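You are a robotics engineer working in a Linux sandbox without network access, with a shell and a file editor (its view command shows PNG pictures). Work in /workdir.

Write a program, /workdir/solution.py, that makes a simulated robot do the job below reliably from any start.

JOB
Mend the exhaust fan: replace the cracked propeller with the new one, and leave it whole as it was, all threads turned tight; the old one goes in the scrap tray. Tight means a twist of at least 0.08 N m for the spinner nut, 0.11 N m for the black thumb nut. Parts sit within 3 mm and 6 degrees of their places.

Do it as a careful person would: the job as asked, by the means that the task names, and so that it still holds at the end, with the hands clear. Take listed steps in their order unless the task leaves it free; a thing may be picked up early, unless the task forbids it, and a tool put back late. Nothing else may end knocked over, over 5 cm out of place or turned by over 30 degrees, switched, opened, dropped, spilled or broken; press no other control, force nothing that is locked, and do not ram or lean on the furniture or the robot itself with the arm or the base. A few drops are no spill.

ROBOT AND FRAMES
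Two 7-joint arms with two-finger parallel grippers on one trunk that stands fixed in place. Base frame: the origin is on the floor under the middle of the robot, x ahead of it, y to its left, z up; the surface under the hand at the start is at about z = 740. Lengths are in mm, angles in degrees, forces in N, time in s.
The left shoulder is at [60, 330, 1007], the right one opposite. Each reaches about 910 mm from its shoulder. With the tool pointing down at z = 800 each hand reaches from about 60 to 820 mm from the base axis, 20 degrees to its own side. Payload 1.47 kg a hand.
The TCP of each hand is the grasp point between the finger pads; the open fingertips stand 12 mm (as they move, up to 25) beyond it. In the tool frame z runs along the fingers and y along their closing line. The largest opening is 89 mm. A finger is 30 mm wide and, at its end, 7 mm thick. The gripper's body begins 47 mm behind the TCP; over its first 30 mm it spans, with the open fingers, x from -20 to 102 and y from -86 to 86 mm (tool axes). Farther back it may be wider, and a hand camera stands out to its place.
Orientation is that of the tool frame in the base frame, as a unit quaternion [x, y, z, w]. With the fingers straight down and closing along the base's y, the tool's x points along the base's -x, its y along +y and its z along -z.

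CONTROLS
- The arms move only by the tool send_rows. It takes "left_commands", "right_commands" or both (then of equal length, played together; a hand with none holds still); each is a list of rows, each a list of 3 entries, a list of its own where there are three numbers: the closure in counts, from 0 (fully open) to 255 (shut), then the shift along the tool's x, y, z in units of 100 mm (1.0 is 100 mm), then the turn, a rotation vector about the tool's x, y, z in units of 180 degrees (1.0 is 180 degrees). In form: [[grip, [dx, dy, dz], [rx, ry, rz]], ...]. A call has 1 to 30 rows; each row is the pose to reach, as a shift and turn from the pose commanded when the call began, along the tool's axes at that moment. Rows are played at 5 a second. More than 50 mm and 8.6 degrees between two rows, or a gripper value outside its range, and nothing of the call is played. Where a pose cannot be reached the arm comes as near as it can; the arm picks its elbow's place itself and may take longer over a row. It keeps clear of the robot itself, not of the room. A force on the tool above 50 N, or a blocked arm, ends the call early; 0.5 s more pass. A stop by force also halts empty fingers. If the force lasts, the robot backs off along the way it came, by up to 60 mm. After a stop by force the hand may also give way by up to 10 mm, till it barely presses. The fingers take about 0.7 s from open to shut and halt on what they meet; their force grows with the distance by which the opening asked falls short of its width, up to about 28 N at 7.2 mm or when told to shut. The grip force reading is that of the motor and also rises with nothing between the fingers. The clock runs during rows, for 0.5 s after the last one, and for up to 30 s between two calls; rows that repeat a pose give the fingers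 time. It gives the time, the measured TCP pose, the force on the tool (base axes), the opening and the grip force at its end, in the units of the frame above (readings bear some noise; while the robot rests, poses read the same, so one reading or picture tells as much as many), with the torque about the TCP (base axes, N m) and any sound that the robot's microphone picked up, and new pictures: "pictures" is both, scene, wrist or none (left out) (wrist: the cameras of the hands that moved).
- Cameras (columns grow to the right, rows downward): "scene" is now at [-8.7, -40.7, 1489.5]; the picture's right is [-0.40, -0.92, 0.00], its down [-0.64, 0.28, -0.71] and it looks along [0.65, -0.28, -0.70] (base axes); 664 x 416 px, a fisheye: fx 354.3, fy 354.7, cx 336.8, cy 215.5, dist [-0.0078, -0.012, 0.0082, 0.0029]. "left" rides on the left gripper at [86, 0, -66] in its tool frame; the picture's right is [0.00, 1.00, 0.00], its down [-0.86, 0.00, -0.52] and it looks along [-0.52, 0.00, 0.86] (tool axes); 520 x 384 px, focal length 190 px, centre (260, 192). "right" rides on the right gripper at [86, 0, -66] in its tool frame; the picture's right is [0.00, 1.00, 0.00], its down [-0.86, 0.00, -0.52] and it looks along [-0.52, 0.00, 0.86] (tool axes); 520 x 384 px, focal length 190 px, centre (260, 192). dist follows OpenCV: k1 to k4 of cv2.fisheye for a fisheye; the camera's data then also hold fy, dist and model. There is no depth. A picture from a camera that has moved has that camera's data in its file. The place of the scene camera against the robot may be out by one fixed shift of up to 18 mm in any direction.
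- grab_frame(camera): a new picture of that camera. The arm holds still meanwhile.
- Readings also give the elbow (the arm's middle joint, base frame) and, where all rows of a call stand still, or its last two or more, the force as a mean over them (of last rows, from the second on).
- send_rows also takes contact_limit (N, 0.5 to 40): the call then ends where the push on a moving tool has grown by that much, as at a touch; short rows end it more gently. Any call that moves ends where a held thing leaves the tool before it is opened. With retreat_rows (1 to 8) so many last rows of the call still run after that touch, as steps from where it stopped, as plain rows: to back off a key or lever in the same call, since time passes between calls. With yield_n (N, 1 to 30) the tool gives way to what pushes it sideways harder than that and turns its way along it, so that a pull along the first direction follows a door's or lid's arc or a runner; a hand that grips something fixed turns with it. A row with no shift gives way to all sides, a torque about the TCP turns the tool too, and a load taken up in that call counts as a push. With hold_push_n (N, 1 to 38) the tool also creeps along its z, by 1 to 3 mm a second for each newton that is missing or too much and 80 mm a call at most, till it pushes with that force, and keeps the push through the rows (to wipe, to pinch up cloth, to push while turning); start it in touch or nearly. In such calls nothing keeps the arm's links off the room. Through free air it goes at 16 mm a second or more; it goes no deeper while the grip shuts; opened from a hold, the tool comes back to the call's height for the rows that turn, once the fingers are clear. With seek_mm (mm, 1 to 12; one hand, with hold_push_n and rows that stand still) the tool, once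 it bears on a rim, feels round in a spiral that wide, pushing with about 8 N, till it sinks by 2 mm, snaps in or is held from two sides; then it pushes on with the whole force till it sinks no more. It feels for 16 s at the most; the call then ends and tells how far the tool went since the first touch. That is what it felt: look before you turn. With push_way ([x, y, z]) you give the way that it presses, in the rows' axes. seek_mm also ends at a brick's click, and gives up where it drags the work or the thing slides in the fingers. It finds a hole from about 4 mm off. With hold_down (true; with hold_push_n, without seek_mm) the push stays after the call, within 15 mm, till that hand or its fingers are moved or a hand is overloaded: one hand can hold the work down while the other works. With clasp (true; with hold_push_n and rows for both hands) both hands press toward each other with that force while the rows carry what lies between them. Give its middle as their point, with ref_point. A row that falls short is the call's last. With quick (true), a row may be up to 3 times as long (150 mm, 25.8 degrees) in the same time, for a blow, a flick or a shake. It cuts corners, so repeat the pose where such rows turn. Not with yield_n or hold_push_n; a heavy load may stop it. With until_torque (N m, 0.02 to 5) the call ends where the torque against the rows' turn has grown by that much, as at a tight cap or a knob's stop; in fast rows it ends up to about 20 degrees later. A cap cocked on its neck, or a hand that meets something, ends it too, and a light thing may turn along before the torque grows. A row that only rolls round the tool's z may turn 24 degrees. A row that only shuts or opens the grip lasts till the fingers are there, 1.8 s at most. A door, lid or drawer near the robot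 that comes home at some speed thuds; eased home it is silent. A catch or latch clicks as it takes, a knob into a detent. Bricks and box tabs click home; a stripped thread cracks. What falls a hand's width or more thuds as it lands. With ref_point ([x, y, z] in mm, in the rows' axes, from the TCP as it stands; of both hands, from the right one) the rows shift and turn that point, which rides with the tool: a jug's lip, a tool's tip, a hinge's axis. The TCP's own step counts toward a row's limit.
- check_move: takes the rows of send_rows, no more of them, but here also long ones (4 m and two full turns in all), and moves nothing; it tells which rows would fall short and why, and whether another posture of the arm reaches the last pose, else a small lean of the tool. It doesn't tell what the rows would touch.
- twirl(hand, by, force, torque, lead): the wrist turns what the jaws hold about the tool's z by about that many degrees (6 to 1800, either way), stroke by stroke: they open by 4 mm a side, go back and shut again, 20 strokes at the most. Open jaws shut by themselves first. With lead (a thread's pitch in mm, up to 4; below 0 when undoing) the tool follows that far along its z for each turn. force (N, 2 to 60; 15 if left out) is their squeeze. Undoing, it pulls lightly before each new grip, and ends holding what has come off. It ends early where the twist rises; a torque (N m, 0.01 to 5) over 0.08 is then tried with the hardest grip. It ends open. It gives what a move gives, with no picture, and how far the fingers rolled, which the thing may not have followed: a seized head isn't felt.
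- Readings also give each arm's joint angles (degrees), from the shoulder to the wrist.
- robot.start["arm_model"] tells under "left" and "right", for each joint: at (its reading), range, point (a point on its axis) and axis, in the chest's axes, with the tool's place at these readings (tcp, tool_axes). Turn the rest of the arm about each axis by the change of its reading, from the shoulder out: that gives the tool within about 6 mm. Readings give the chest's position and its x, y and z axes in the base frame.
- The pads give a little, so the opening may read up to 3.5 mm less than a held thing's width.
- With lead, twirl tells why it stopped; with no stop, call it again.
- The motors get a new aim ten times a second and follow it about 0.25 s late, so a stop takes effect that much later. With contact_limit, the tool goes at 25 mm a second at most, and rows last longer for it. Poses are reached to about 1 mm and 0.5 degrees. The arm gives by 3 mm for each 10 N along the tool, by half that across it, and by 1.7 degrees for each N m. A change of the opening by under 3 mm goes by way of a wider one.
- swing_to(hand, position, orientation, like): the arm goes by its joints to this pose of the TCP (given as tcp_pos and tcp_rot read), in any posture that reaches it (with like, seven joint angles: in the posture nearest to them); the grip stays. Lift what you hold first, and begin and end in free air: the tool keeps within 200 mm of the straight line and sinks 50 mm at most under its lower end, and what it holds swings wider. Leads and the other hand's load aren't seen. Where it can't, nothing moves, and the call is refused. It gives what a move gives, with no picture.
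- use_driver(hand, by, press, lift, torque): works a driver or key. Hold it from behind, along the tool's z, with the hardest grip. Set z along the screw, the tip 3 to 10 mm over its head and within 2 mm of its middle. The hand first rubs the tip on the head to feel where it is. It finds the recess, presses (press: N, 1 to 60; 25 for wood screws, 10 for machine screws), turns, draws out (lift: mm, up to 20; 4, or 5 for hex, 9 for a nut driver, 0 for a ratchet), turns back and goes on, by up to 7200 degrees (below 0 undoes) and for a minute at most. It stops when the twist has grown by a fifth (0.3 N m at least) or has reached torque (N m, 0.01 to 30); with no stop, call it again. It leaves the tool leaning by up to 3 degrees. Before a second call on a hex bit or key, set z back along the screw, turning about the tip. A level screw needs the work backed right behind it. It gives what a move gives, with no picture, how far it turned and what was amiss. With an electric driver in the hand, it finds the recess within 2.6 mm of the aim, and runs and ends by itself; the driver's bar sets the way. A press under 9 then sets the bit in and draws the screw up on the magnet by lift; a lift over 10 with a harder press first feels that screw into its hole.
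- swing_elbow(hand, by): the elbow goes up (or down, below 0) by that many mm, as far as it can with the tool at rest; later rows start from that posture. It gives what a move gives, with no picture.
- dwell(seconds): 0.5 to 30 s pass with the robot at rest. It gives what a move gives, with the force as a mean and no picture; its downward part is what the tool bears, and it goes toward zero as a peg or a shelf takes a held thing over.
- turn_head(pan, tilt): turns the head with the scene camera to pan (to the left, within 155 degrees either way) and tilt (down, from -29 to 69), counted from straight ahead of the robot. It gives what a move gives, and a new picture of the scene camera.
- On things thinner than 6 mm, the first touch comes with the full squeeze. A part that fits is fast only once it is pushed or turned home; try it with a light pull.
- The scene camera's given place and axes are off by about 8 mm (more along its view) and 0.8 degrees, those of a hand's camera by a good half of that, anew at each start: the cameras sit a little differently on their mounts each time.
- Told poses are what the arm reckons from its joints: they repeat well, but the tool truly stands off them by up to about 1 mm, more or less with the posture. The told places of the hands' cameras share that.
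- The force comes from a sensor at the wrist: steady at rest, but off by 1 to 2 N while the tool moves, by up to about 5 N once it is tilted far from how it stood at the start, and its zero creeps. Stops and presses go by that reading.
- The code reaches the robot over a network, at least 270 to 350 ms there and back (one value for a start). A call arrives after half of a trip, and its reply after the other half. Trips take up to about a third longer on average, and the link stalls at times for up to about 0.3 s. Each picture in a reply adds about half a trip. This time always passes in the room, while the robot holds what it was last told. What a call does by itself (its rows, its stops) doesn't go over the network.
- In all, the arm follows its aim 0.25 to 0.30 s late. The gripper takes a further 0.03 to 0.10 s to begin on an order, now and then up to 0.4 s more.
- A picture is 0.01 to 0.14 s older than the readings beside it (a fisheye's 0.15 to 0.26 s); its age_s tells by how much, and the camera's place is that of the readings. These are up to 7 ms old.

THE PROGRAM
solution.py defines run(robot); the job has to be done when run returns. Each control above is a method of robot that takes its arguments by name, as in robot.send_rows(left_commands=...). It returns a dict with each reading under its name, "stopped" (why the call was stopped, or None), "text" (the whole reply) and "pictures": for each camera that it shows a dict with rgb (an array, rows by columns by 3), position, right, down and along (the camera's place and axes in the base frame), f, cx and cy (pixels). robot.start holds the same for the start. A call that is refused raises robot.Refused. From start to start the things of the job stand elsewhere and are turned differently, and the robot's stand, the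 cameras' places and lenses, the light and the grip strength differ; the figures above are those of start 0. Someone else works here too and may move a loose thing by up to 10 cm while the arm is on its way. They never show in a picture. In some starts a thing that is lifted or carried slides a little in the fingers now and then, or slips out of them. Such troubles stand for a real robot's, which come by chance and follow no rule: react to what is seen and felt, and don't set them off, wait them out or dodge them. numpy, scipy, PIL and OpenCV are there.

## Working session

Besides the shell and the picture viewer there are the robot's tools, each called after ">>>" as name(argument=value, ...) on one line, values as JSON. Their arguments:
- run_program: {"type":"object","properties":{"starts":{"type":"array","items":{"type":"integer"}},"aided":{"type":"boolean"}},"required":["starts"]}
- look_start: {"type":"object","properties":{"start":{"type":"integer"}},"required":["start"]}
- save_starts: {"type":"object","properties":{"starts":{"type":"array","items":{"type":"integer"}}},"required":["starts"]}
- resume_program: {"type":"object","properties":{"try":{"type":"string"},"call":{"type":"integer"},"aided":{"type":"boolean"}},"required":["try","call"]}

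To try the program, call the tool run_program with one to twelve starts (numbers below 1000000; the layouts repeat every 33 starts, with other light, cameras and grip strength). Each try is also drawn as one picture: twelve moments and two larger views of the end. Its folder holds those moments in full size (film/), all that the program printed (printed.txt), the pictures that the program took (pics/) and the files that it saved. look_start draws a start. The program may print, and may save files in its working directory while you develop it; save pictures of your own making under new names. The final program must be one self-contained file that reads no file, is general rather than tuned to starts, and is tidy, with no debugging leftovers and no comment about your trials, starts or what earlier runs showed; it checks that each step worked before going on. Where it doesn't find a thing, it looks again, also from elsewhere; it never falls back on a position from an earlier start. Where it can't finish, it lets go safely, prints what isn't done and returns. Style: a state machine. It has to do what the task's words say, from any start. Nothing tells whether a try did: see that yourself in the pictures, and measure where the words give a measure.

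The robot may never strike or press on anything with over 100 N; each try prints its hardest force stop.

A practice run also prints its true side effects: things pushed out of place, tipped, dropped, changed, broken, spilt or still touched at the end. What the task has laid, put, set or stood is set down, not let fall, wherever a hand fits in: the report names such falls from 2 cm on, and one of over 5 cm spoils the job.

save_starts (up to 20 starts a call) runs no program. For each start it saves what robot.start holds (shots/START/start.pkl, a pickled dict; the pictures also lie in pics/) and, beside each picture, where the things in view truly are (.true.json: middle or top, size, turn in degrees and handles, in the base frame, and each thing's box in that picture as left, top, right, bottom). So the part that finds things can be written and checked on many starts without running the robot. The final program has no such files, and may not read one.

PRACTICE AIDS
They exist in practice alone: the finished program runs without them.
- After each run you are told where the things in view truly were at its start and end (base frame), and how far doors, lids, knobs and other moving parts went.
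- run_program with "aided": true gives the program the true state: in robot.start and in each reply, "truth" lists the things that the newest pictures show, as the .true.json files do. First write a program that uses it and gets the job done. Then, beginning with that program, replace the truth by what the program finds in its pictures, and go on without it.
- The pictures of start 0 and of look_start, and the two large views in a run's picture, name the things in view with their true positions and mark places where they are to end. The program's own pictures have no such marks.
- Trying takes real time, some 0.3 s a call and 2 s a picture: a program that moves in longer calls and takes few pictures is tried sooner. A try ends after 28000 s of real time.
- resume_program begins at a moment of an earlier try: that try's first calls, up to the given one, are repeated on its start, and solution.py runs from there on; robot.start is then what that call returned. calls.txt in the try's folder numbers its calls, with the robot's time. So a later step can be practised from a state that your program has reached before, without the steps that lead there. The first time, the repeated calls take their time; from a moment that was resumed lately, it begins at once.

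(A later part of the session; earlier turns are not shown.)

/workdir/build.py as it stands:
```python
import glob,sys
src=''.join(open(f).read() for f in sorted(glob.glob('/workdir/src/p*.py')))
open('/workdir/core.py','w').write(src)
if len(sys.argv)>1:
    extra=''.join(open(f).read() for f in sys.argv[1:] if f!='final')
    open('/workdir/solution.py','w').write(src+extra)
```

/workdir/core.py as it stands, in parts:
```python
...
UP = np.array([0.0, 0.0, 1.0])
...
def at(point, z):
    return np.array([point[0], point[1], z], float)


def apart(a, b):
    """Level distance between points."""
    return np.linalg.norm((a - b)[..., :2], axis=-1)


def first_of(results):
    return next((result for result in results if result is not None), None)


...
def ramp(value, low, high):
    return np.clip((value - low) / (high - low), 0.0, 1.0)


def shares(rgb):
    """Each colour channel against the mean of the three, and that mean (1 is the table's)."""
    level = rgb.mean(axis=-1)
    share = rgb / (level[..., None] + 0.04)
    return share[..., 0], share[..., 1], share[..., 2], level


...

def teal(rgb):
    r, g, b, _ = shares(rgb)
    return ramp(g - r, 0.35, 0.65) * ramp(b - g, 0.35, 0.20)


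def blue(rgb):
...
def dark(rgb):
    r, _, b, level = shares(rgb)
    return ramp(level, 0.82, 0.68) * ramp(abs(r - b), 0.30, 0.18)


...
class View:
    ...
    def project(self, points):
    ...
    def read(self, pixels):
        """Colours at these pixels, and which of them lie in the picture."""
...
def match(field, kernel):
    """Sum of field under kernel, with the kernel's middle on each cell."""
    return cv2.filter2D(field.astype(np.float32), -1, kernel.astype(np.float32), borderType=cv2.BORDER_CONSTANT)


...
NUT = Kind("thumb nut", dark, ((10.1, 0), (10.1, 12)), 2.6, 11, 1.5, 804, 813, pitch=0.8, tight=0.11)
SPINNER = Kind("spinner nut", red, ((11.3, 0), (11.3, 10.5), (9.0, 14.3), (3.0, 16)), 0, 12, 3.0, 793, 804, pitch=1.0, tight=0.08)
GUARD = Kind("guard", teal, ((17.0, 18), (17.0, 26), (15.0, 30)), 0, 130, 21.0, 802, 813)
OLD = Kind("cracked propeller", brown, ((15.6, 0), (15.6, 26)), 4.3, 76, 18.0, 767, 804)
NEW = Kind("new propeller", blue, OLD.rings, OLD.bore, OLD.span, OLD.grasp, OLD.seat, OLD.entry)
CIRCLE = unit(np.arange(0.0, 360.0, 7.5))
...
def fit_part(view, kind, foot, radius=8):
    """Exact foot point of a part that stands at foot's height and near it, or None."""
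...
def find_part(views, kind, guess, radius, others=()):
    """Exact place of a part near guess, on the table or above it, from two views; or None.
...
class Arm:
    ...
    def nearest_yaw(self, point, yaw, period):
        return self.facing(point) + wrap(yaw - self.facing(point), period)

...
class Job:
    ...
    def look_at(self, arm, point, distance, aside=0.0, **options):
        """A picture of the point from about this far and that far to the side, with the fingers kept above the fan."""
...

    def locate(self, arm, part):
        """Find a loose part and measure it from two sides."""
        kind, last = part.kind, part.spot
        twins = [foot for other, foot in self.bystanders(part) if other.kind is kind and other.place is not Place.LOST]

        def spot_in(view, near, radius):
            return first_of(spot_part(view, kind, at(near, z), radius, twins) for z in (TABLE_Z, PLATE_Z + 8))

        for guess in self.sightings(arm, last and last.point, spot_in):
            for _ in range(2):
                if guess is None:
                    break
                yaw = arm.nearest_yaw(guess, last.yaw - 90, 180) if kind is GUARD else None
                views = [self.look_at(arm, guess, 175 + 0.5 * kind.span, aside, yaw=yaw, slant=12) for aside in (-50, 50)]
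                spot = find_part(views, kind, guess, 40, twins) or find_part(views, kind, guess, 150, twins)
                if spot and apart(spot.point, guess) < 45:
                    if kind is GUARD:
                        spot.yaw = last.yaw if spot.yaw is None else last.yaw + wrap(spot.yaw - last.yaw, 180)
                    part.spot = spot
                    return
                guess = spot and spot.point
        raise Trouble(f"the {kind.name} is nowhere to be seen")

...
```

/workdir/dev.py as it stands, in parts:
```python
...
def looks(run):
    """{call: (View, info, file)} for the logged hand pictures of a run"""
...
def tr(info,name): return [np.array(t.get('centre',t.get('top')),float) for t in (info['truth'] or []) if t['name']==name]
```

```bash
cd /workdir; sed -n '421,$p' src/p4_job.py; cat devlog.py; cat dev.py; cat lg.sh
```

```text
            arm.pose = start.toward(goal, (start.yaw - arm.pose.yaw) / (start.yaw - goal.yaw))
        arm.set_grip(kind.open_grip)
        arm.move(arm.pose.raised(10), arm.pose.at_height(OVER_FAN + 8))
        if not -1200 < part.undone < 700:
            raise Trouble(f"the {kind.name} did not get tight at its seat")
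        part.tight = True

    def tighten(self, arm, part):
        """Turn a nut on in short steps and read the twist at rest. True if it is well past tight, False if it runs free."""
        zero, wanted, twists = arm.twist, 1.7 * part.kind.tight, [0.0]
        arm.set_grip(SHUT)
        while len(twists) < 12 and min(twists[-2:]) < wanted:
            by = 2.0 if twists[-1] >= wanted else 6.0
            steps = arm.turning(arm.pose.turned_to(arm.pose.yaw - by), SHUT, 3.0)
            arm.play(steps + steps[-1:])
            self.check_grip(arm, part.kind)
            part.undone -= by
            twists.append(arm.twist - zero)
            if len(twists) > 4 and max(twists[-2:]) < 0.04:
                break
        return min(twists[-2:]) > 1.3 * part.kind.tight

    def take_off_nut(self, part):
        if part.place is Place.FAN:
            arm = self.arm_for(self.seat(part))
            lean = self.turning_lean(arm, part)
            arm.grip = part.kind.open_grip
            self.hover(arm, lambda: Pose(at(self.seat(part), OVER_FAN + 5), arm.facing(self.seat(part)), lean))
            self.unscrew(arm, part)
            self.put_aside(arm)

    def put_on_nut(self, part):
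        """Screw a nut on; one that was left half on is first taken off again."""
        if not part.tight:
            self.take_off_nut(part)
            arm = self.arm_for(self.seat(part), part.spot.point)
            self.pick(arm, part, self.turning_lean(arm, part))
            free_force = self.offer(arm, lambda: arm.facing(self.seat(part)), half_stroke(arm.pose.lean))
            self.start_thread(arm, part, free_force)
            self.run_down(arm, part)

    # ---- the states

    def survey(self):
        for arm in self.arms:
            arm.park()
        for pan, tilt in ((-8, 52), (-30, 45), (15, 45)):
            view = self.scene(pan, tilt)
            rough = spot_fan(view, WORK_AREA, 420)
            if rough:
                break
        else:
            raise Trouble("the fan is nowhere to be seen")
        self.fan = rough
        views = self.calibrate(self.left)
        shift = self.fan.point - rough.point
        if np.linalg.norm(shift) < 40:
            self.scene_shift, view.position = self.scene_shift + shift, view.position + shift
        along, across = (sum(nut_share(seen, stud) for seen in views for stud in studs(Spot(self.fan.point, self.fan.yaw + turn)))
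                         for turn in (0, 90))
        if max(along, across) < 1.5:
            raise Trouble("no thumb nuts show on the fan")
        self.fan.yaw += 90 * (across > along)
        self.tray = spot_tray(view, WORK_AREA, 480, 0.3)
        propeller = spot_part(view, NEW, WORK_AREA, 480)
        self.new.spot = None if propeller is None else Spot(propeller)
        return State.NUTS_OFF

    def nuts_off(self):
        for nut in self.nuts:
            self.take_off_nut(nut)
        return State.GUARD_OFF

    def guard_off(self):
        if self.guard.place is Place.FAN:
            arm = self.arm_for(self.fan.point)
            lean = arm.lean_for([at(self.fan.point, OVER_FAN + 25)], 45)
            self.take_off(arm, self.guard, lean, lambda: arm.nearest_yaw(self.fan.point, self.fan.yaw - 90, 180))
            self.put_aside(arm)
        return State.SPINNER_OFF

    def spinner_off(self):
        if self.blades is None:
            arm = self.arm_for(self.fan.point)
            view = self.hover(arm, lambda: arm.viewpoint(self.fan.point, 200, slant=8))
            self.blades = blade_yaw(view, OLD, self.seat(self.old)) - self.fan.yaw
        self.take_off_nut(self.spinner)
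        return State.SCRAP

    def scrap(self):
        arm = self.arm_for(self.tray.point if self.tray else self.right.shoulder)
        self.locate_tray(arm)
        points = [self.tray.point] + [self.fan.point] * (self.old.place is Place.FAN)
        lean = arm.lean_for([at(point, OVER_FAN + 25) for point in points])
        if self.old.place is Place.FAN:
            self.take_off(arm, self.old, lean, lambda: arm.facing(self.fan.point))
        else:
            self.pick(arm, self.old, lean)
        over = Pose(at(self.tray.point, OVER_TABLE + 20 + arm.hold.hang), arm.facing(self.tray.point), arm.pose.lean)
        found = fit_tray(self.look_from(arm, over), self.tray)
        if found is None and self.setbacks[State.SCRAP] < 2:
            raise Trouble("the scrap tray is not where it was")
        self.set_down(arm, (found or self.tray).point, Place.TRAY)
        self.locate_tray(arm)
        if apart(self.old.spot.point, self.tray.point) > 30:
            raise Trouble("the cracked propeller does not show in the tray")
        return State.PROPELLER_ON

    def propeller_on(self):
        def yaw_for():
            return arm.nearest_yaw(self.fan.point, self.fan.yaw + self.blades - arm.hold.twist, 90)

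        def yaws_for(spot):
            yaw = arm.nearest_yaw(spot.point, spot.yaw - self.fan.yaw - self.blades + arm.facing(self.fan.point), 90)
            return [yaw, yaw - 90, yaw + 90]

        arm = self.arm_for(self.new.spot.point if self.new.spot else self.right.shoulder)
        self.pick(arm, self.new, arm.lean_for([at(self.fan.point, OVER_FAN + 25)]), yaws_for)
        self.offer(arm, yaw_for)
        self.let_go(arm, Place.FAN)
        return State.SPINNER_ON

    def spinner_on(self):
        self.put_on_nut(self.spinner)
        return State.GUARD_ON

    def guard_on(self):
        def yaws_for(spot):
            yaw = spot.yaw - self.fan.yaw + arm.nearest_yaw(self.fan.point, self.fan.yaw - 90, 180)
            return [arm.nearest_yaw(spot.point, yaw + flip, 360) for flip in (0, 180)]

        arm = self.arm_for(self.fan.point, self.guard.spot.point)
        self.pick(arm, self.guard, arm.lean_for([at(self.fan.point, OVER_FAN + 25)], 45), yaws_for)
        self.offer(arm, lambda: arm.nearest_yaw(self.fan.point, self.fan.yaw - arm.hold.twist, 180))
        self.let_go(arm, Place.FAN)
        return State.NUTS_ON

    def nuts_on(self):
        for nut in self.nuts:
            self.put_on_nut(nut)
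        return State.INSPECT

    def inspect(self):
        arm = self.arm_for(self.fan.point)
        view = self.hover(arm, lambda: arm.viewpoint(self.fan.point, 230, arm.nearest_yaw(self.fan.point, self.fan.yaw - 90, 180)))
        arm.park()
        knob = fit_part(view, GUARD, self.seat(self.guard))
        if knob is None or apart(knob, self.fan.point) > 3:
            raise Trouble("the guard does not show at its place")
        if min(nut_share(view, stud) for stud in studs(self.fan)) < 0.5:
            raise Trouble("a thumb nut does not show on its stud")
        if view.share(blue, self.seat(self.new) + NEW.mark + 55 * CIRCLE) < 0.05:
            raise Trouble("the new propeller does not show under the guard")
        return State.DONE

    def recover(self):
        """Empty the hands, and find what has been dropped; then the interrupted state starts again."""
        for arm in self.arms:
            if arm.hold:
                arm.move(arm.pose.at_height(max(arm.pose.tip[2], self.clear_height(arm))), step=15, may_fall_short=True)
                self.put_aside(arm)
            elif not arm.parked:
                arm.set_grip(min(arm.grip, grip_for(max(arm.opening, NUT.width) + 11)))
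        for part in self.parts:
            if part.place is Place.LOST:
                self.retrieve(part)
        for arm in self.arms:
            arm.park()
        return self.task

    def clear_height(self, arm):
        over_fan = off_plate(self.fan, arm.pose.tip) < arm.hold.part.kind.span + 30
        return arm.hold.hang + (OVER_FAN if over_fan else OVER_TABLE)

    def retrieve(self, part):
        """Find a dropped part; if it is needed again and lies on something, take it and put it on the table."""
        arm = self.arm_for(part.spot.point)
        self.locate(arm, part)
        if part.spot.point[2] > TABLE_Z + 1 and part is not self.old:
            self.pick(arm, part)
            self.put_aside(arm)
        part.place = Place.TABLE

    def abandon(self):
        """Let go safely, clear the hands away and tell what is left to do."""
        for arm in self.arms:
            for release in (self.put_aside, self.lower):
                if arm.hold:
                    with suppress(Trouble, self.robot.Refused):
                        release(arm)
            with suppress(Trouble, self.robot.Refused):
                arm.park()
        states = list(State)
        print("Not done:", "; ".join(state.value for state in states[states.index(self.task):states.index(State.DONE)]))
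        self.task = State.ABANDON
        return State.DONE

    def lower(self, arm):
        """Set the held part down on whatever is under it."""
        arm.feel(TABLE_Z + arm.hold.hang - 6, creep=60)
        self.let_go(arm, Place.LOST)

    def step(self, state):
        """Carry out one state and give the next."""
        if state not in (State.RECOVER, State.ABANDON):
            self.task = state
        try:
            return getattr(self, state.name.lower())()
        except (Trouble, self.robot.Refused) as trouble:
            print(f"Setback, trying to {state.value}: {trouble}")
            self.setbacks[self.task] += 1
            return State.RECOVER if self.setbacks[self.task] <= MOST_SETBACKS else State.ABANDON


def run(robot):
    job, state = Job(robot), State.SURVEY
    while state is not State.DONE:
        state = job.step(state)
    if job.task is State.INSPECT:
        print("The fan is mended.")


# ===== development logging (not part of the final program)
import pickle, sys, traceback, time as _time
_LOG = open('log.txt', 'w')
_N = {'calls': 0, 'clock': 0.0}
def L(*a):
    print(f"{_N['calls']:4d} {_N['clock']:6.1f}", *a, file=_LOG); _LOG.flush()
def _r(x, n=1):
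    if isinstance(x, Spot): return f"({_r(x.point, n)} {_r(x.yaw)})"
    if isinstance(x, Pose): return f"<{_r(x.tip, n)} {x.yaw:.1f} {x.lean:.0f}>"
    if isinstance(x, np.ndarray): return '[' + ' '.join(f'{v:.{n}f}' for v in x.ravel()) + ']'
    if isinstance(x, (Kind,)): return x.name
    if isinstance(x, Part): return x.kind.name + ('' if x.stud is None else str(x.stud))
    if isinstance(x, Arm): return x.name
    if isinstance(x, float): return f'{x:.2f}'
    if isinstance(x, (tuple, list)): return '(' + ','.join(_r(v, n) for v in x[:4]) + ')'
    if isinstance(x, View): return 'view'
    if callable(x): return 'f'
    return str(x)
_SHORT = {'black thumb nut': 'nut', 'small wire guard': 'guard', 'spinner nut': 'spin', 'cracked propeller': 'old', 'new propeller': 'new', 'exhaust fan': 'fan', 'scrap': 'tray'}
class _Robot:
    def __init__(s, r): s._r = r; s.start = r.start; s.Refused = r.Refused
    def __getattr__(s, name):
        f = getattr(s._r, name)
        def g(**kw):
            _N['calls'] += 1
            try: r = f(**kw)
            except s.Refused as e:
                L('REFUSED', name, e); raise
            _N['clock'] = r.get('clock', _N['clock'])
            if r.get('pictures') and r.get('truth'):
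                L('    truth', '; '.join(f"{_SHORT.get(t['name'], t['name'])} {' '.join('%g' % v for v in t.get('centre', t.get('top')))} y{t.get('yaw')}" + (f" TILT{t['tilt']}" if t.get('tilt') else '') for t in r['truth'] if t['name'] in _SHORT))
            if name != 'send_rows': L(name, [l for l in r['text'].split('\n') if not l.startswith(('clock', 'left_', 'right_', 'chest', 'head'))][:2] if name != 'turn_head' else '')
            return r
        return g
_play = Arm.play
def _logged_play(s, steps, may_fall_short=False, **o):
    if len(steps) > 30: return _play(s, steps, may_fall_short, **o)
    who = sys._getframe(1).f_code.co_name
    try: return _play(s, steps, may_fall_short, **o)
    finally:
        r, h = s.reply, s.name
        extra = [l for l in r['text'].split('\n') if not l.startswith(('clock', 'left_', 'right_', 'chest', 'head', 'pict')) and 'joints allow' not in l]
        m = s.measured(steps[-1][1])
        L(f"  {who} {h[0]} n{len(steps)} {_r(m)} e{_r(m.tip - steps[-1][1].tip)} F{_r(np.array(r[h + '_wrist_force']))} Tz{s.twist:.3f} w{s.opening} J1/7={r[h + '_joint angles'][0]:.0f}/{r[h + '_joint angles'][6]:.0f}", str(extra).replace('; the commanded pose is now the measured one', '') if extra else '')
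Arm.play = _logged_play
_VIEWS = {}
_look = Arm.look
def _logged_look(s, *p):
    v = _look(s, *p)
    _VIEWS[_N['calls']] = dict(arm=s.name, position=v.position, axes=v.axes, told=(v.told_position, v.told_axes), grey=v.grey, pose=(s.pose.tip, s.pose.yaw, s.pose.lean), tcp=(s.position, s.rotation.as_quat()), truth=s.reply.get('truth'), hold=s.hold and (s.hold.part.kind.name, s.hold.hang, s.hold.twist))
    pickle.dump(_VIEWS, open('views.pkl', 'wb'))
    return v
Arm.look = _logged_look
def _wrap_fn(name):
    f = globals()[name]
    def g(*a, **k):
        r = f(*a, **k); L(f"    {name}({', '.join(_r(x) for x in a[1:])}) -> {_r(r, 2)}"); return r
    globals()[name] = g
for _n in ('find_fan', 'find_part', 'fit_tray', 'nut_share', 'calibrate', 'find_tray', 'spot_tray', 'free_place', 'blade_yaw', 'fit_tabs'): _wrap_fn(_n)
_fit_part = fit_part
def fit_part(view, kind, foot, *a):
    r = _fit_part(view, kind, foot, *a)
    who = sys._getframe(1).f_code.co_name
    if who not in ('<listcomp>', 'find_part'): L(f"    fit_part[{who}]({kind.name}, {_r(foot)}) -> {None if r is None else _r((r - foot)[:2], 2)}")
    return r
_share = View.share
def _logged_share(s, colour, points):
    r = _share(s, colour, points)
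    if colour is blue: L('    blue', _r(r))
    return r
View.share = _logged_share
def _wrap_m(name):
    f = getattr(Job, name)
    def g(s, *a, **k):
        L(f"{name.upper()} {' '.join(_r(x) for x in a)}")
        try: return f(s, *a, **k)
        except Exception as e:
            if not getattr(e, 'seen', False):
                e.seen = True; L('TROUBLE', name, repr(e))
                if not isinstance(e, Trouble): L(traceback.format_exc())
            raise
    setattr(Job, name, g)
for _n in list(Job.__dict__):
    if _n in ('survey', 'nuts_off', 'guard_off', 'spinner_off', 'scrap', 'propeller_on', 'spinner_on', 'guard_on', 'nuts_on', 'inspect', 'unscrew', 'pick', 'set_down', 'offer', 'start_thread', 'run_down', 'grasp', 'locate', 'recover', 'retrieve', 'abandon', 'tighten', 'take_off'): _wrap_m(_n)
_run = run
def run(robot):
    try: _run(_Robot(robot))
    except Exception as e: L(traceback.format_exc()); print('CRASH', repr(e)[:200])
    print('calls', _N['calls'], 'clock', _N['clock'])
import json,glob,pickle,numpy as np,cv2
def load(f):
    d=json.load(open(f[:-4]+'.json')); d['rgb']=cv2.imread(f)[:,:,::-1].copy(); return d
def truth(s):
    T={}
    for f in glob.glob(f'shots/{s%33}/pics/*.true.json'):
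        for t in json.load(open(f))['things']: T.setdefault(t['name'],t)
    return T
def pics(run,cam): return sorted(glob.glob(f'runs/{run}/pics/*_{cam}.png'))
S12=[0,1,2,6,7,9,17,19,23,24,26,30]
import re
MOUNT=np.array([[0,1,0],[-.856,0,-.517],[-.517,0,.856]])
def views10(s,h):
    import core
    L=[l for l in open(f'runs/010_start{s}/printed.txt') if l.startswith('play') and f' {h} ' in l]
    out=[]
    for f,l in zip(pics(f'010_start{s}',h)[1:],L):
        d=load(f); p=np.array(eval(re.search(r' p=(\[.*?\])',l).group(1)))
        R=np.array([d['right'],d['down'],d['along']]).T@MOUNT
        out.append(core.View(d,position=p+R@[86.4,0,-66]))
    return out

def looks(run):
    """{call: (View, info, file)} for the logged hand pictures of a run"""
    import core
    V=pickle.load(open(f'runs/{run}/views.pkl','rb')); out={}
    for h in ('left','right'):
        fs=[(f,json.load(open(f[:-4]+'.json'))) for f in pics(run,h)]
        for c,v in V.items():
            if v['arm']!=h: continue
            best=min(fs,key=lambda x: np.linalg.norm(np.array(x[1]['position'])-v['told'][0])+100*np.abs(np.array([x[1][k] for k in('right','down','along')])-v['told'][1]).sum()+0.001*abs(int(x[0].split('/')[-1].split('_')[0])-c))
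            d=load(best[0]); w=core.View(d,*v['told'],v['grey']); w.position,w.axes=v['position'],v['axes']
            if 'opening' in v: w.opening=v['opening']
            out[c]=(w,v,best[0])
    return dict(sorted(out.items()))
def tr(info,name): return [np.array(t.get('centre',t.get('top')),float) for t in (info['truth'] or []) if t['name']==name]
#!/bin/bash
# lg.sh run from to [t]  -> log lines of calls from..to
f=runs/$1/log.txt
if [ "$4" = t ]; then cat $f; else grep -v "    truth" $f; fi | awk -v a=$2 -v b=$3 '$1+0>=a && $1+0<=b' | sed -e 's/the force on the tool changed by as much as was asked/CONTACT/; s/the torque grew by the amount asked/TORQUE/; s/ ([a-z]* hand)//; s/stopped in row/row/; s/; the commanded pose is now the measured one//' | sed -e "s/'stops so far[^']*',\? \?//; s/; the commanded pose now lies.*//; s/ \[\]$//" | cut -c1-${W:-210}
```

```bash
cd /workdir; cat t16.py; cat mont.py; nproc; ls runs
```

```text
from dev import *; import core
from core import *
A=looks('013_start0'); B=looks('013_start24'); C=looks('013_start1')
c=int([l for l in open('runs/013_start1/log.txt') if 'OFFER' in l][0].split()[0])
e=[k for k in C if k<c][-6:]
print([(k,C[k][1]['pose'][0].round()) for k in e])
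ims=[cv2.imread(x[2]) for x in (A[123],A[124],B[144],B[145])]
cv2.imwrite('v/a.png',np.vstack([np.hstack([i[:300] for i in ims[:2]]),np.hstack([i[:300] for i in ims[2:]])]))
import sys,cv2,numpy as np,glob,os
# usage: mont.py out scale cols rot files...
out,sc,cols,rot=sys.argv[1],float(sys.argv[2]),int(sys.argv[3]),int(sys.argv[4])
ims=[]
for f in sys.argv[5:]:
    crop=None
    if '@' in f:
        f,c=f.split('@'); crop=[int(x) for x in c.split(',')]
    im=cv2.imread(f)
    if crop: im=im[crop[1]:crop[3],crop[0]:crop[2]]
    if rot: im=im[::-1,::-1]
    im=cv2.resize(im,None,fx=sc,fy=sc,interpolation=cv2.INTER_CUBIC if sc>=1 else cv2.INTER_AREA)
    cv2.putText(im,os.path.basename(f)[:-4],(4,16),0,0.55,(0,0,255),2)
    ims.append(im)
H=max(i.shape[0] for i in ims);W=max(i.shape[1] for i in ims)
ims=[np.pad(i,((0,H-i.shape[0]),(0,W-i.shape[1]),(0,0))) for i in ims]
while len(ims)%cols: ims.append(ims[0]*0)
cv2.imwrite(out,np.vstack([np.hstack(ims[i:i+cols]) for i in range(0,len(ims),cols)]))
2
003_start0
004_start0
005_start0
006_start0
006_start1
007_start0
007_start15
007_start2
007_start3
008_start0
009_start0
010_start0
010_start1
010_start17
010_start19
010_start2
010_start23
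010_start24
010_start26
010_start30
010_start6
010_start7
010_start9
011_start0
011_start1
011_start17
011_start2
011_start23
011_start7
012_start0
012_start1
012_start17
012_start2
012_start23
012_start7
013_start0
013_start1
013_start17
013_start19
013_start2
013_start22
013_start23
013_start24
013_start29
013_start6
013_start7
013_start9
```

```bash
cd /workdir; grep -n "GUARD_ON" runs/013_start1/log.txt | head -2; c=$(grep "GUARD_ON" runs/013_start1/log.txt | head -1 | awk '{print $1}'); ./lg.sh 013_start1 $c $((c+8)) t
```

```text
315: 196  637.7 GUARD_ON 
395: 228  742.1 GUARD_ON 
 196  637.7   move l n5 <[648.2 90.4 852.9] 256.9 0> e[0.1 -0.1 -0.1] F[-0.3 0.1 -0.8] Tz0.010 w33.6 J1/7=27/97 
 196  637.7 GUARD_ON 
 196  637.7 PICK left guard 0.00 f
 196  637.7 LOCATE left guard
 197  642.6     truth new 648 91 780 y-179.0; guard 358 265 755 y-90.0; nut 285 15 746 y-25.0; nut 418 90 746 y-151.0; old 757 -138 757 y-110.0; tray 757 -139 744 y-89.0; fan 648 91 776 y-90.0
 197  642.6   look l n20 <[295.2 273.8 884.0] 225.3 0> e[-1.1 -0.9 0.1] F[0.3 -0.1 -1.1] Tz0.000 w33.6 J1/7=23/66 
 198  645.3     truth new 648 91 780 y-179.0; guard 358 265 755 y-90.0; nut 285 15 746 y-25.0; nut 418 90 746 y-151.0; old 757 -138 757 y-110.0; tray 757 -139 744 y-89.0; fan 648 91 776 y-90.0
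 198  645.3   look l n8 <[367.2 203.4 883.6] 225.3 0> e[0.2 -0.6 -0.3] F[0.2 0.0 -0.8] Tz-0.000 w33.6 J1/7=28/70 
 198  645.3     find_part(guard, [357.7 264.3 740.0], 40, ()) -> None
 198  645.3     find_part(guard, [357.7 264.3 740.0], 150, ()) -> None
 199  649.1     truth new 648 91 780 y-179.0; guard 358 265 755 y-90.0; nut 285 15 746 y-25.0; nut 418 90 746 y-151.0; old 757 -138 757 y-110.0; tray 757 -139 744 y-89.0; fan 648 91 776 y-90.0
 199  649.1   look l n12 <[361.4 264.5 925.6] 167.6 0> e[0.0 0.2 0.7] F[0.3 0.3 -0.9] Tz-0.000 w33.6 J1/7=35/11 
 200  652.6     truth new 648 91 780 y-179.0; guard 358 265 755 y-90.0; nut 285 15 746 y-25.0; nut 418 90 746 y-151.0; old 757 -138 757 y-110.0; tray 757 -139 744 y-89.0; fan 648 91 776 y-90.0
 200  652.6   look l n12 <[296.1 275.6 883.7] 225.2 0> e[-0.1 -0.6 -0.2] F[0.3 0.1 -0.9] Tz0.000 w33.6 J1/7=20/63 
 201  655.3     truth new 648 91 780 y-179.0; guard 358 265 755 y-90.0; nut 285 15 746 y-25.0; nut 418 90 746 y-151.0; old 757 -138 757 y-110.0; tray 757 -139 744 y-89.0; fan 648 91 776 y-90.0
 201  655.3   look l n8 <[366.4 205.3 883.4] 225.0 0> e[-0.5 -0.2 -0.5] F[0.4 0.4 -0.9] Tz-0.000 w33.6 J1/7=24/68 
 201  655.3     find_part(guard, [357.7 265.8 740.0], 40, ()) -> None
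 201  655.3     find_part(guard, [357.7 265.8 740.0], 150, ()) -> None
 202  661.3     truth new 648 91 780 y-179.0; guard 358 265 755 y-90.0; nut 285 15 746 y-25.0; nut 418 90 746 y-151.0; old 757 -138 757 y-110.0; tray 757 -139 744 y-89.0; fan 648 91 776 y-90.0
 202  661.3   look l n23 <[358.5 260.7 925.3] 77.5 0> e[0.7 0.2 0.4] F[-0.1 0.1 -0.8] Tz0.000 w33.6 J1/7=49/-71 
 203  667.0     truth new 648 91 780 y-179.0; guard 358 265 755 y-90.0; nut 285 15 746 y-25.0; nut 418 90 746 y-151.0; old 757 -138 757 y-110.0; tray 757 -139 744 y-89.0; fan 648 91 776 y-90.0
 203  667.0   look l n23 <[297.8 276.3 883.9] 225.0 0> e[0.0 0.1 0.0] F[0.7 -0.4 -0.8] Tz-0.000 w33.6 J1/7=14/58 
 204  669.7     truth new 648 91 780 y-179.0; guard 358 265 755 y-90.0; nut 285 15 746 y-25.0; nut 418 90 746 y-151.0; old 757 -138 757 y-110.0; tray 757 -139 744 y-89.0; fan 648 91 776 y-90.0
 204  669.7   look l n8 <[368.0 205.3 884.0] 225.0 0> e[-0.5 -0.2 0.1] F[0.1 -0.3 -0.6] Tz0.010 w33.6 J1/7=17/65 
 204  669.7     find_part(guard, [359.2 265.8 740.0], 40, ()) -> None
 204  669.7     find_part(guard, [359.2 265.8 740.0], 150, ()) -> None
```

```bash
cd /workdir; cat > t17.py <<'E'
from dev import *; import core
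from core import *
ims=[]
for s in (1,2,7,17,23,9):
    run=f'013_start{s}'
    A=looks(run)
    c=int([l for l in open(f'runs/{run}/log.txt') if 'GUARD_ON' in l][0].split()[0])
    for k in [k for k in A if k>c][:2]:
        v,i,f=A[k]; g=tr(i,'small wire guard')[0]
        p=v.project(at(g,770)[None])[0].astype(int)
        im=cv2.imread(f); im=np.pad(im,((80,80),(80,80),(0,0)))[p[1]:p[1]+160,p[0]:p[0]+160]
        ims.append(cv2.resize(im,None,fx=1.5,fy=1.5))
        d=v.position-at(g,770); print(s,k,(d/np.linalg.norm(d)).round(2))
cv2.imwrite('v/a.png',np.vstack([np.hstack(ims[i:i+4]) for i in range(0,12,4)]))
E
python3 t17.py
```

```text
1 197 [-0.02  0.33  0.94]
1 198 [ 0.31 -0.    0.95]
2 180 [0.01 0.34 0.94]
2 181 [0.33 0.03 0.94]
7 196 [-0.01  0.34  0.94]
7 197 [0.33 0.   0.95]
17 174 [-0.02  0.32  0.95]
17 175 [ 0.31 -0.01  0.95]
23 206 [0.01 0.33 0.94]
23 207 [0.33 0.01 0.94]
9 197 [-0.    0.3   0.95]
9 198 [ 0.32 -0.03  0.95]
```

View /workdir/v/a.png

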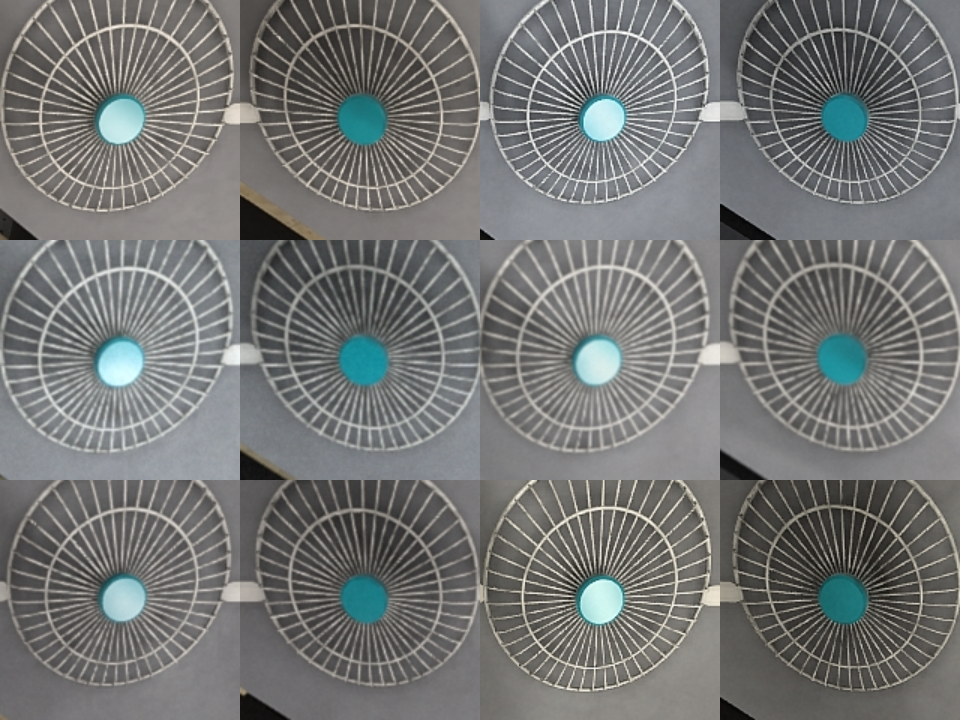

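```bash
cd /workdir; cat > t18.py <<'E'
from dev import *; import core
from core import *
import collections
R=collections.defaultdict(list)
names={'black thumb nut':(NUT,6,6.5),'spinner nut':(SPINNER,7,6),'small wire guard':(GUARD,15,9),'cracked propeller':(OLD,13,10),'new propeller':(NEW,13,10)}
for run in sorted(glob.glob('runs/013_*')):
    run=run[5:]; A=looks(run)
    for k,(v,i,f) in A.items():
        for n,(kind,dz,r) in names.items():
            for g in tr(i,n):
                if g[2]>765 and kind is not NUT: continue
                if i['hold']: continue
                top=g+UP*dz; d=v.position-top; dist=np.linalg.norm(d); d/=dist
                if dist>330: continue
                # not hidden by the hand
                px=v.project(top[None])[0]
                if not(30<px[0]<490 and 20<px[1]<230): continue
                rgb,seen=v.read(v.project(top+r*CIRCLE))
                R[n].append((np.degrees(np.arccos(d@np.array([-.05,.35,.935]))),np.median(rgb,axis=0),kind.colour(rgb).mean(),d,run,k))
for n,L in R.items():
    print(n)
    for lo,hi in((0,6),(6,12),(12,18),(18,25),(25,40),(40,90)):
        S=[x for x in L if lo<=x[0]<hi]
        if S: print('  ',lo,hi,len(S),np.median([x[1] for x in S],axis=0).round(2),'maxlevel',round(max(x[1].mean() for x in S),2),'colour',np.percentile([x[2] for x in S],[5,50]).round(2))
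pickle.dump(dict(R),open('/tmp/R.pkl','wb'))
L=sorted(R['small wire guard'],key=lambda x:-x[1].mean())[:8]
for x in L: print(x[1].round(2),x[3].round(2),x[4:])
E
python3 t18.py
```

```text
black thumb nut
   6 12 14 [0.67 0.67 0.66] maxlevel 0.77 colour [0.52 0.98]
   12 18 65 [0.66 0.66 0.66] maxlevel 0.79 colour [0.24 0.99]
   18 25 272 [0.65 0.65 0.64] maxlevel 0.84 colour [0.56 0.98]
   25 40 205 [0.51 0.51 0.51] maxlevel 1.04 colour [0.71 1.  ]
   40 90 389 [0.33 0.33 0.31] maxlevel 0.99 colour [1. 1.]
small wire guard
   0 6 735 [1.5  1.84 1.88] maxlevel 2.01 colour [0. 0.]
   6 12 35 [1.16 1.61 1.67] maxlevel 1.85 colour [0.   0.06]
   12 18 76 [0.43 1.24 1.32] maxlevel 1.37 colour [0.55 1.  ]
   18 25 95 [0.36 1.2  1.28] maxlevel 1.23 colour [1. 1.]
   25 40 936 [0.24 1.11 1.19] maxlevel 1.22 colour [1. 1.]
   40 90 110 [0.21 1.06 1.13] maxlevel 1.13 colour [1. 1.]
spinner nut
   6 12 3 [1.36 0.55 0.52] maxlevel 1.01 colour [0.94 0.96]
   12 18 2 [1.33 0.52 0.49] maxlevel 0.82 colour [0.88 0.91]
   18 25 10 [1.23 0.48 0.46] maxlevel 0.89 colour [0.84 0.86]
   25 40 29 [0.99 0.35 0.32] maxlevel 0.95 colour [0.87 1.  ]
   40 90 94 [1.02 0.36 0.33] maxlevel 0.86 colour [0.98 1.  ]
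new propeller
   0 6 4 [0.93 1.12 1.56] maxlevel 1.24 colour [1. 1.]
   6 12 3 [0.86 1.07 1.52] maxlevel 1.23 colour [1. 1.]
   12 18 12 [0.59 0.86 1.39] maxlevel 1.19 colour [1. 1.]
   18 25 6 [0.39 0.56 0.92] maxlevel 1.15 colour [1. 1.]
   25 40 32 [0.45 0.69 1.16] maxlevel 0.95 colour [1. 1.]
   40 90 6 [0.36 0.64 1.13] maxlevel 0.88 colour [1. 1.]
cracked propeller
   12 18 16 [1.15 0.88 0.59] maxlevel 0.94 colour [1. 1.]
   18 25 21 [1.03 0.78 0.52] maxlevel 0.85 colour [1. 1.]
   25 40 13 [0.82 0.61 0.37] maxlevel 0.79 colour [1. 1.]
   40 90 2 [0.7  0.52 0.32] maxlevel 0.55 colour [1. 1.]
[1.71 2.12 2.2 ] [0.01 0.34 0.94] ('013_start6', 376)
[1.71 2.11 2.2 ] [0.01 0.34 0.94] ('013_start6', 448)
[1.72 2.11 2.16] [0.01 0.29 0.96] ('013_start9', 214)
[1.71 2.09 2.16] [0.01 0.34 0.94] ('013_start6', 291)
[1.7  2.07 2.16] [0.02 0.34 0.94] ('013_start6', 255)
[1.7  2.07 2.16] [0.02 0.34 0.94] ('013_start6', 222)
[1.68 2.08 2.16] [0.02 0.34 0.94] ('013_start6', 355)
[1.69 2.09 2.15] [0.   0.29 0.96] ('013_start9', 254)
```

```bash
cd /workdir; python3 - <<'E'
import re
p='src/p1_view.py'; s=open(p).read()
s=s.replace('''def teal(rgb):
    r, g, b, _ = shares(rgb)
    return ramp(g - r, 0.35, 0.65) * ramp(b - g, 0.35, 0.20)
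''','''def teal(rgb):
    r, g, b, level = shares(rgb)
    glare = ramp(level, 0.9, 1.5)
    return ramp(g - r, 0.35 - 0.31 * glare, 0.65 - 0.55 * glare) * ramp(b - g, 0.35 - 0.22 * glare, 0.20 - 0.12 * glare)
''')
s=s.replace("return ramp(level, 0.82, 0.68) * ramp(abs(r - b), 0.30, 0.18)","return ramp(level, 0.90, 0.76) * ramp(abs(r - b), 0.30, 0.18)")
open(p,'w').write(s)
p='src/p4_job.py'; s=open(p).read()
old=s[s.index("                yaw = arm.nearest_yaw(guess, last.yaw - 90, 180) if kind is GUARD"):s.index("                if spot and apart(spot.point, guess) < 45:")]
s=s.replace(old,'''                spot = self.measure(arm, part, guess, twins)
''')
s=s.replace('''    def locate(self, arm, part):
        """Find a loose part and measure it from two sides."""
''','''    def measure(self, arm, part, guess, twins):
        """Look at a part near guess from two sides, and from a third if they do not agree."""
        kind, views = part.kind, []
        yaw = arm.nearest_yaw(guess, part.spot.yaw - 90, 180) if kind is GUARD else None
        for aside, slant in ((-50, 12), (50, 12), (0, 30)):
            view = self.look_at(arm, guess, 175 + 0.5 * kind.span, aside, yaw=yaw, slant=slant)
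            spot = first_of(find_part([other, view], kind, guess, radius, twins) for radius in (40, 150) for other in views)
            if spot:
                return spot
            views.append(view)
        return None

    def locate(self, arm, part):
        """Find a loose part and measure its place."""
''')
open(p,'w').write(s)
E
python3 build.py; cat > reg1.py <<'E'
# regression: find_part on logged stereo pairs, fit_part on single views
from dev import *; import core,sys
from core import *
import collections
names={'thumb nut':('black thumb nut',NUT,6),'spinner nut':('spinner nut',SPINNER,6.5),'guard':('small wire guard',GUARD,15),'cracked propeller':('cracked propeller',OLD,13),'new propeller':('new propeller',NEW,13)}
E=collections.defaultdict(list)
for run in sys.argv[1:]:
    run=run.replace('runs/',''); A=looks(run); seen=collections.Counter()
    for l in open(f'runs/{run}/log.txt'):
        m=re.match(r'\s*(\d+).*find_part\((.*?), \[(.*?)\], 40, (.*)\) ->',l)
        if m:
            c=int(m[1]); tn,kind,dz=names[m[2]]; guess=np.array([float(x) for x in m[3].split()])
            seen[m[2]]+=1
            if seen[m[2]]>3 or c-1 not in A: continue
            T=tr(A[c][1],tn)
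            if not T: continue
            t=min(T,key=lambda t:apart(t,guess))
            r=find_part([A[c-1][0],A[c][0]],kind,guess,40)
            if r is None: print('MISS',run,c,m[2],t)
            else: E[m[2]].append(apart(r.point,t))
        m=re.match(r'\s*(\d+).*fit_part\[(\w+)\]\((.*?), \[(.*?)\]\) -> (.*)',l)
        if m:
            c=int(m[1]); tn,kind,dz=names[m[3]]; guess=np.array([float(x) for x in m[4].split()])
            r=fit_part(A[c][0],kind,guess,8 if m[2]=='pick' else 12)
            if r is None: print('MISS1',run,c,m[2],m[3],m[5])
            else: E[m[3]+' '+m[2]].append(apart(r,guess))
for k,v in sorted(E.items()): print(k,len(v),np.percentile(v,[50,90,100]).round(2))
E
time python3 reg1.py runs/013_*
```

```text
MISS1 013_start23 149 pick new propeller None
MISS 013_start23 151 new propeller [ 520. -198.  753.]
MISS 013_start24 145 cracked propeller [649.  90. 780.]
MISS 013_start24 148 cracked propeller [649.  90. 780.]
MISS 013_start29 187 guard [349. 166. 755.]
cracked propeller 4 [ 5.94 10.55 12.51]
cracked propeller pick 7 [0.56 0.7  0.9 ]
cracked propeller set_down 10 [0.63 1.18 1.77]
guard 29 [0.96 2.3  2.78]
guard set_down 12 [0.81 1.22 1.56]
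new propeller 11 [0.58 0.76 0.82]
new propeller check_hold 10 [0.5  0.96 2.46]
new propeller pick 10 [0.53 0.58 0.79]
spinner nut 11 [0.52 0.81 0.88]
spinner nut check_hold 10 [0.32 0.53 0.95]
spinner nut pick 10 [0.26 0.47 0.7 ]
spinner nut set_down 11 [0.59 1.36 1.62]
thumb nut set_down 24 [0.98 1.6  2.44]
real	0m31.113s
user	0m30.201s
sys	0m0.968s
```

```bash
cd /workdir; cat > t19.py <<'E'
from dev import *; import core
from core import *
ims=[]
for run,ks in (('013_start23',(149,150,151)),('013_start29',(186,187))):
    A=looks(run)
    for k in ks:
        v,i,f=A[k]; ims.append(cv2.imread(f)); print(run,k,i['pose'],[ (t['name'][:8],t.get('centre')) for t in i['truth'] if 'prop' in t['name'] or 'guard' in t['name']])
ims.append(ims[0]*0)
cv2.imwrite('v/a.png',np.vstack([np.hstack(ims[i:i+3]) for i in range(0,6,3)]))
E
python3 t19.py; ./lg.sh 013_start23 145 156
```

```text
013_start23 149 (array([ 440.6101193 , -226.57157844,  788.        ]), np.float64(202.26201820482297), np.float64(0.0)) [('new prop', [520.0, -198.0, 753.0]), ('small wi', [391.0, 39.0, 755.0]), ('cracked ', [766.0, -341.0, 757.0])]
013_start23 150 (array([ 387.49783558, -190.13751111,  856.94543896]), np.float64(195.18222445329235), np.float64(0.0)) [('new prop', [520.0, -198.0, 753.0]), ('small wi', [391.0, 39.0, 755.0]), ('cracked ', [766.0, -341.0, 757.0])]
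013_start23 151 (array([ 413.68681333, -286.64729012,  856.94543896]), np.float64(195.18222445329235), np.float64(0.0)) [('new prop', [520.0, -198.0, 753.0]), ('small wi', [391.0, 39.0, 755.0]), ('cracked ', [766.0, -341.0, 757.0])]
013_start29 186 (array([286.91494736, 177.08193627, 883.95542418]), np.float64(224.75725871639133), np.float64(0.0)) [('new prop', [598.0, 42.0, 780.0]), ('small wi', [349.0, 166.0, 755.0]), ('cracked ', [717.0, -224.0, 757.0])]
013_start29 187 (array([357.32541647, 106.07231834, 883.95542418]), np.float64(224.75725871639133), np.float64(0.0)) [('new prop', [598.0, 42.0, 780.0]), ('small wi', [349.0, 166.0, 755.0]), ('cracked ', [717.0, -224.0, 757.0])]
 145  481.7   look r n5 <[765.9 -341.6 809.8] 179.1 12> e[0.4 -0.5 0.1] F[-0.5 0.2 0.0] Tz-0.000 w42.4 J1/7=-10/7 
 145  481.7     fit_part[set_down](cracked propeller, [765.5 -341.1 744.0]) -> [0.50 -0.50]
 146  484.3   look r n8 <[739.3 -341.7 894.9] 179.1 0> e[-0.3 -0.2 -0.3] F[-0.1 -0.1 0.1] Tz0.000 w42.4 J1/7=-8/4 
 146  484.3     spot_tray([765.2 -341.0 744.0], 130, 0.55) -> ([771.58 -343.11 744.00] 8.00)
 146  484.3     fit_tray(([771.6 -343.1 744.0] 8.00)) -> ([775.05 -339.05 744.00] 10.20)
 146  484.3     find_tray([765.2 -341.0 744.0], 130) -> ([775.05 -339.05 744.00] 10.20)
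 146  484.3 PROPELLER_ON 
 146  484.3 PICK right new propeller 0.00 f
 146  484.3 LOCATE right new propeller
 147  489.4   look r n19 <[383.1 -194.2 856.9] 194.7 0> e[-0.1 -0.1 -0.0] F[-0.2 -0.4 0.6] Tz-0.000 w42.4 J1/7=-1/1 
 148  492.0   look r n8 <[408.4 -290.9 856.9] 194.7 0> e[-0.3 -0.0 -0.0] F[-0.4 0.2 0.2] Tz-0.010 w42.4 J1/7=-8/-12 
 148  492.0     blade_yaw(new propeller, [440.6 -226.6 740.0]) -> 4.67
 148  492.0     find_part(new propeller, [436.0 -231.0 740.0], 40, ()) -> ([440.61 -226.57 740.00] 4.67)
 149  494.8   look r n8 <[441.1 -226.5 788.3] 202.0 0> e[0.5 0.1 0.3] F[0.0 0.0 0.5] Tz0.010 w42.4 J1/7=-4/-6 
 149  494.8     fit_part[pick](new propeller, [440.6 -226.6 740.0]) -> None
 149  494.8 LOCATE right new propeller
 150  497.2   look r n7 <[387.2 -190.2 857.2] 195.2 0> e[-0.3 -0.0 0.3] F[-0.6 0.1 0.2] Tz-0.000 w42.4 J1/7=-2/0 
 151  499.9   look r n8 <[413.4 -286.5 856.4] 195.2 0> e[-0.2 0.2 -0.5] F[0.0 0.4 0.3] Tz0.010 w42.4 J1/7=-9/-13 
 151  499.9     find_part(new propeller, [440.6 -226.6 740.0], 40, ()) -> None
 151  499.9     blade_yaw(new propeller, [519.1 -197.4 740.0]) -> 2.86
 151  499.9     find_part(new propeller, [440.6 -226.6 740.0], 150, ()) -> ([519.11 -197.45 740.00] 2.86)
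 152  503.2   look r n10 <[465.3 -161.7 857.5] 196.0 0> e[-0.1 0.1 0.6] F[-0.2 0.1 0.1] Tz-0.000 w42.4 J1/7=-3/7 
 153  505.8   look r n8 <[493.7 -257.5 856.8] 196.0 0> e[0.6 0.4 -0.1] F[-1.0 -0.1 -0.2] Tz0.000 w42.4 J1/7=-9/-6 
 153  505.8     blade_yaw(new propeller, [519.4 -197.9 740.0]) -> 4.03
 153  505.8     find_part(new propeller, [519.1 -197.4 740.0], 40, ()) -> ([519.35 -197.87 740.00] 4.03)
 154  508.8   look r n9 <[519.4 -198.1 787.7] 201.9 0> e[0.0 -0.2 -0.3] F[-0.6 0.0 0.6] Tz0.010 w42.4 J1/7=-4/0 
 154  508.8     fit_part[pick](new propeller, [519.4 -197.9 740.0]) -> [0.50 0.00]
 154  508.8 GRASP right new propeller [519.6 -197.9 740.0] <[519.4 -197.9 758.0] 201.6 0>
 155  510.4   move r n3 <[519.1 -198.2 787.7] 201.9 0> e[-0.5 -0.3 -0.3] F[-0.4 0.1 0.4] Tz-0.000 w42.4 J1/7=-4/0 
 156  513.5   feel r n11 <[519.6 -197.8 757.7] 201.9 0> e[0.0 0.1 -0.3] F[-0.2 0.1 0.3] Tz0.010 w42.4 J1/7=-3/2 
```

View /workdir/v/a.png

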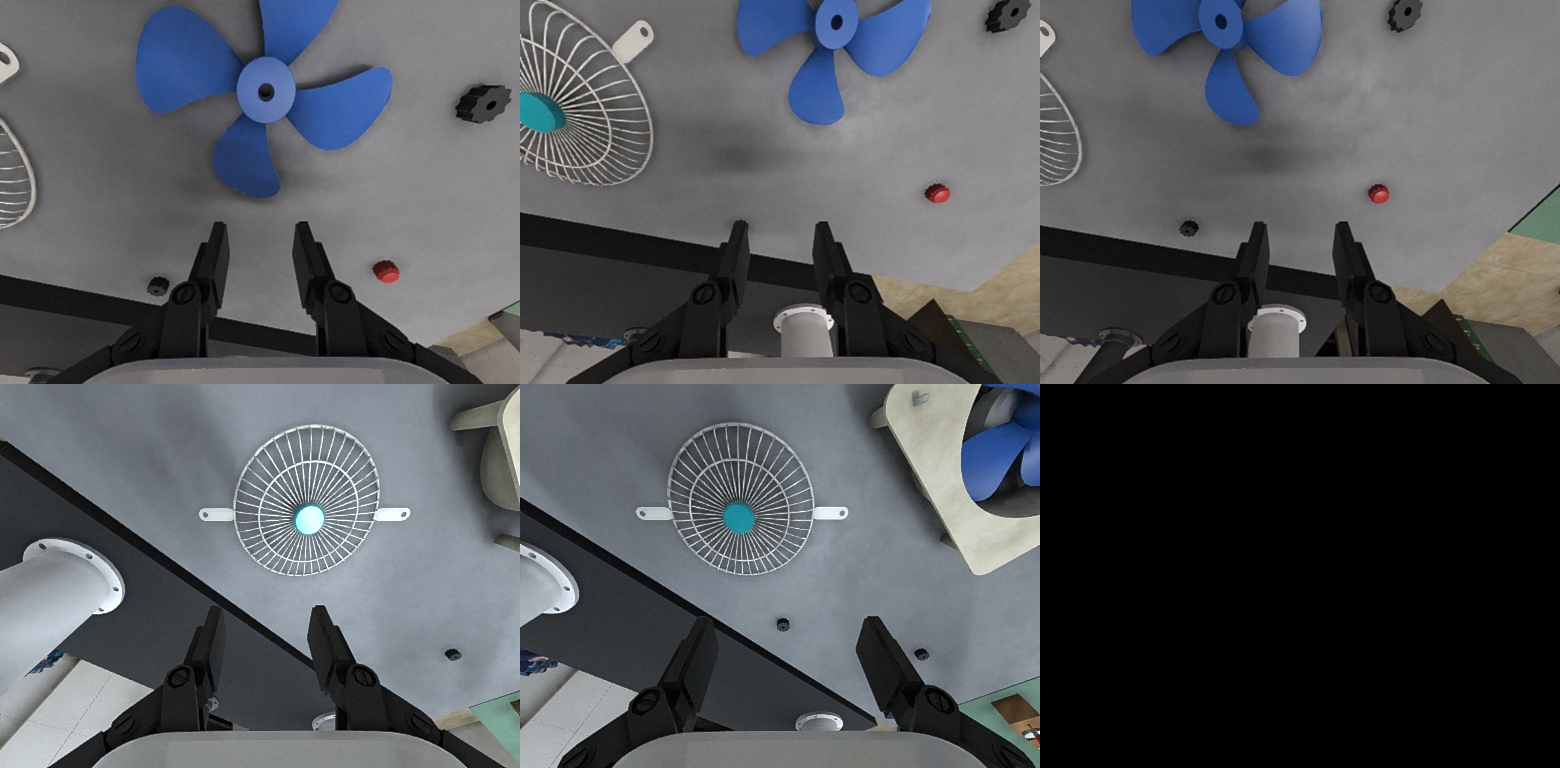

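```bash
cd /workdir; python3 build.py devlog.py
```

```text
(no output)
```

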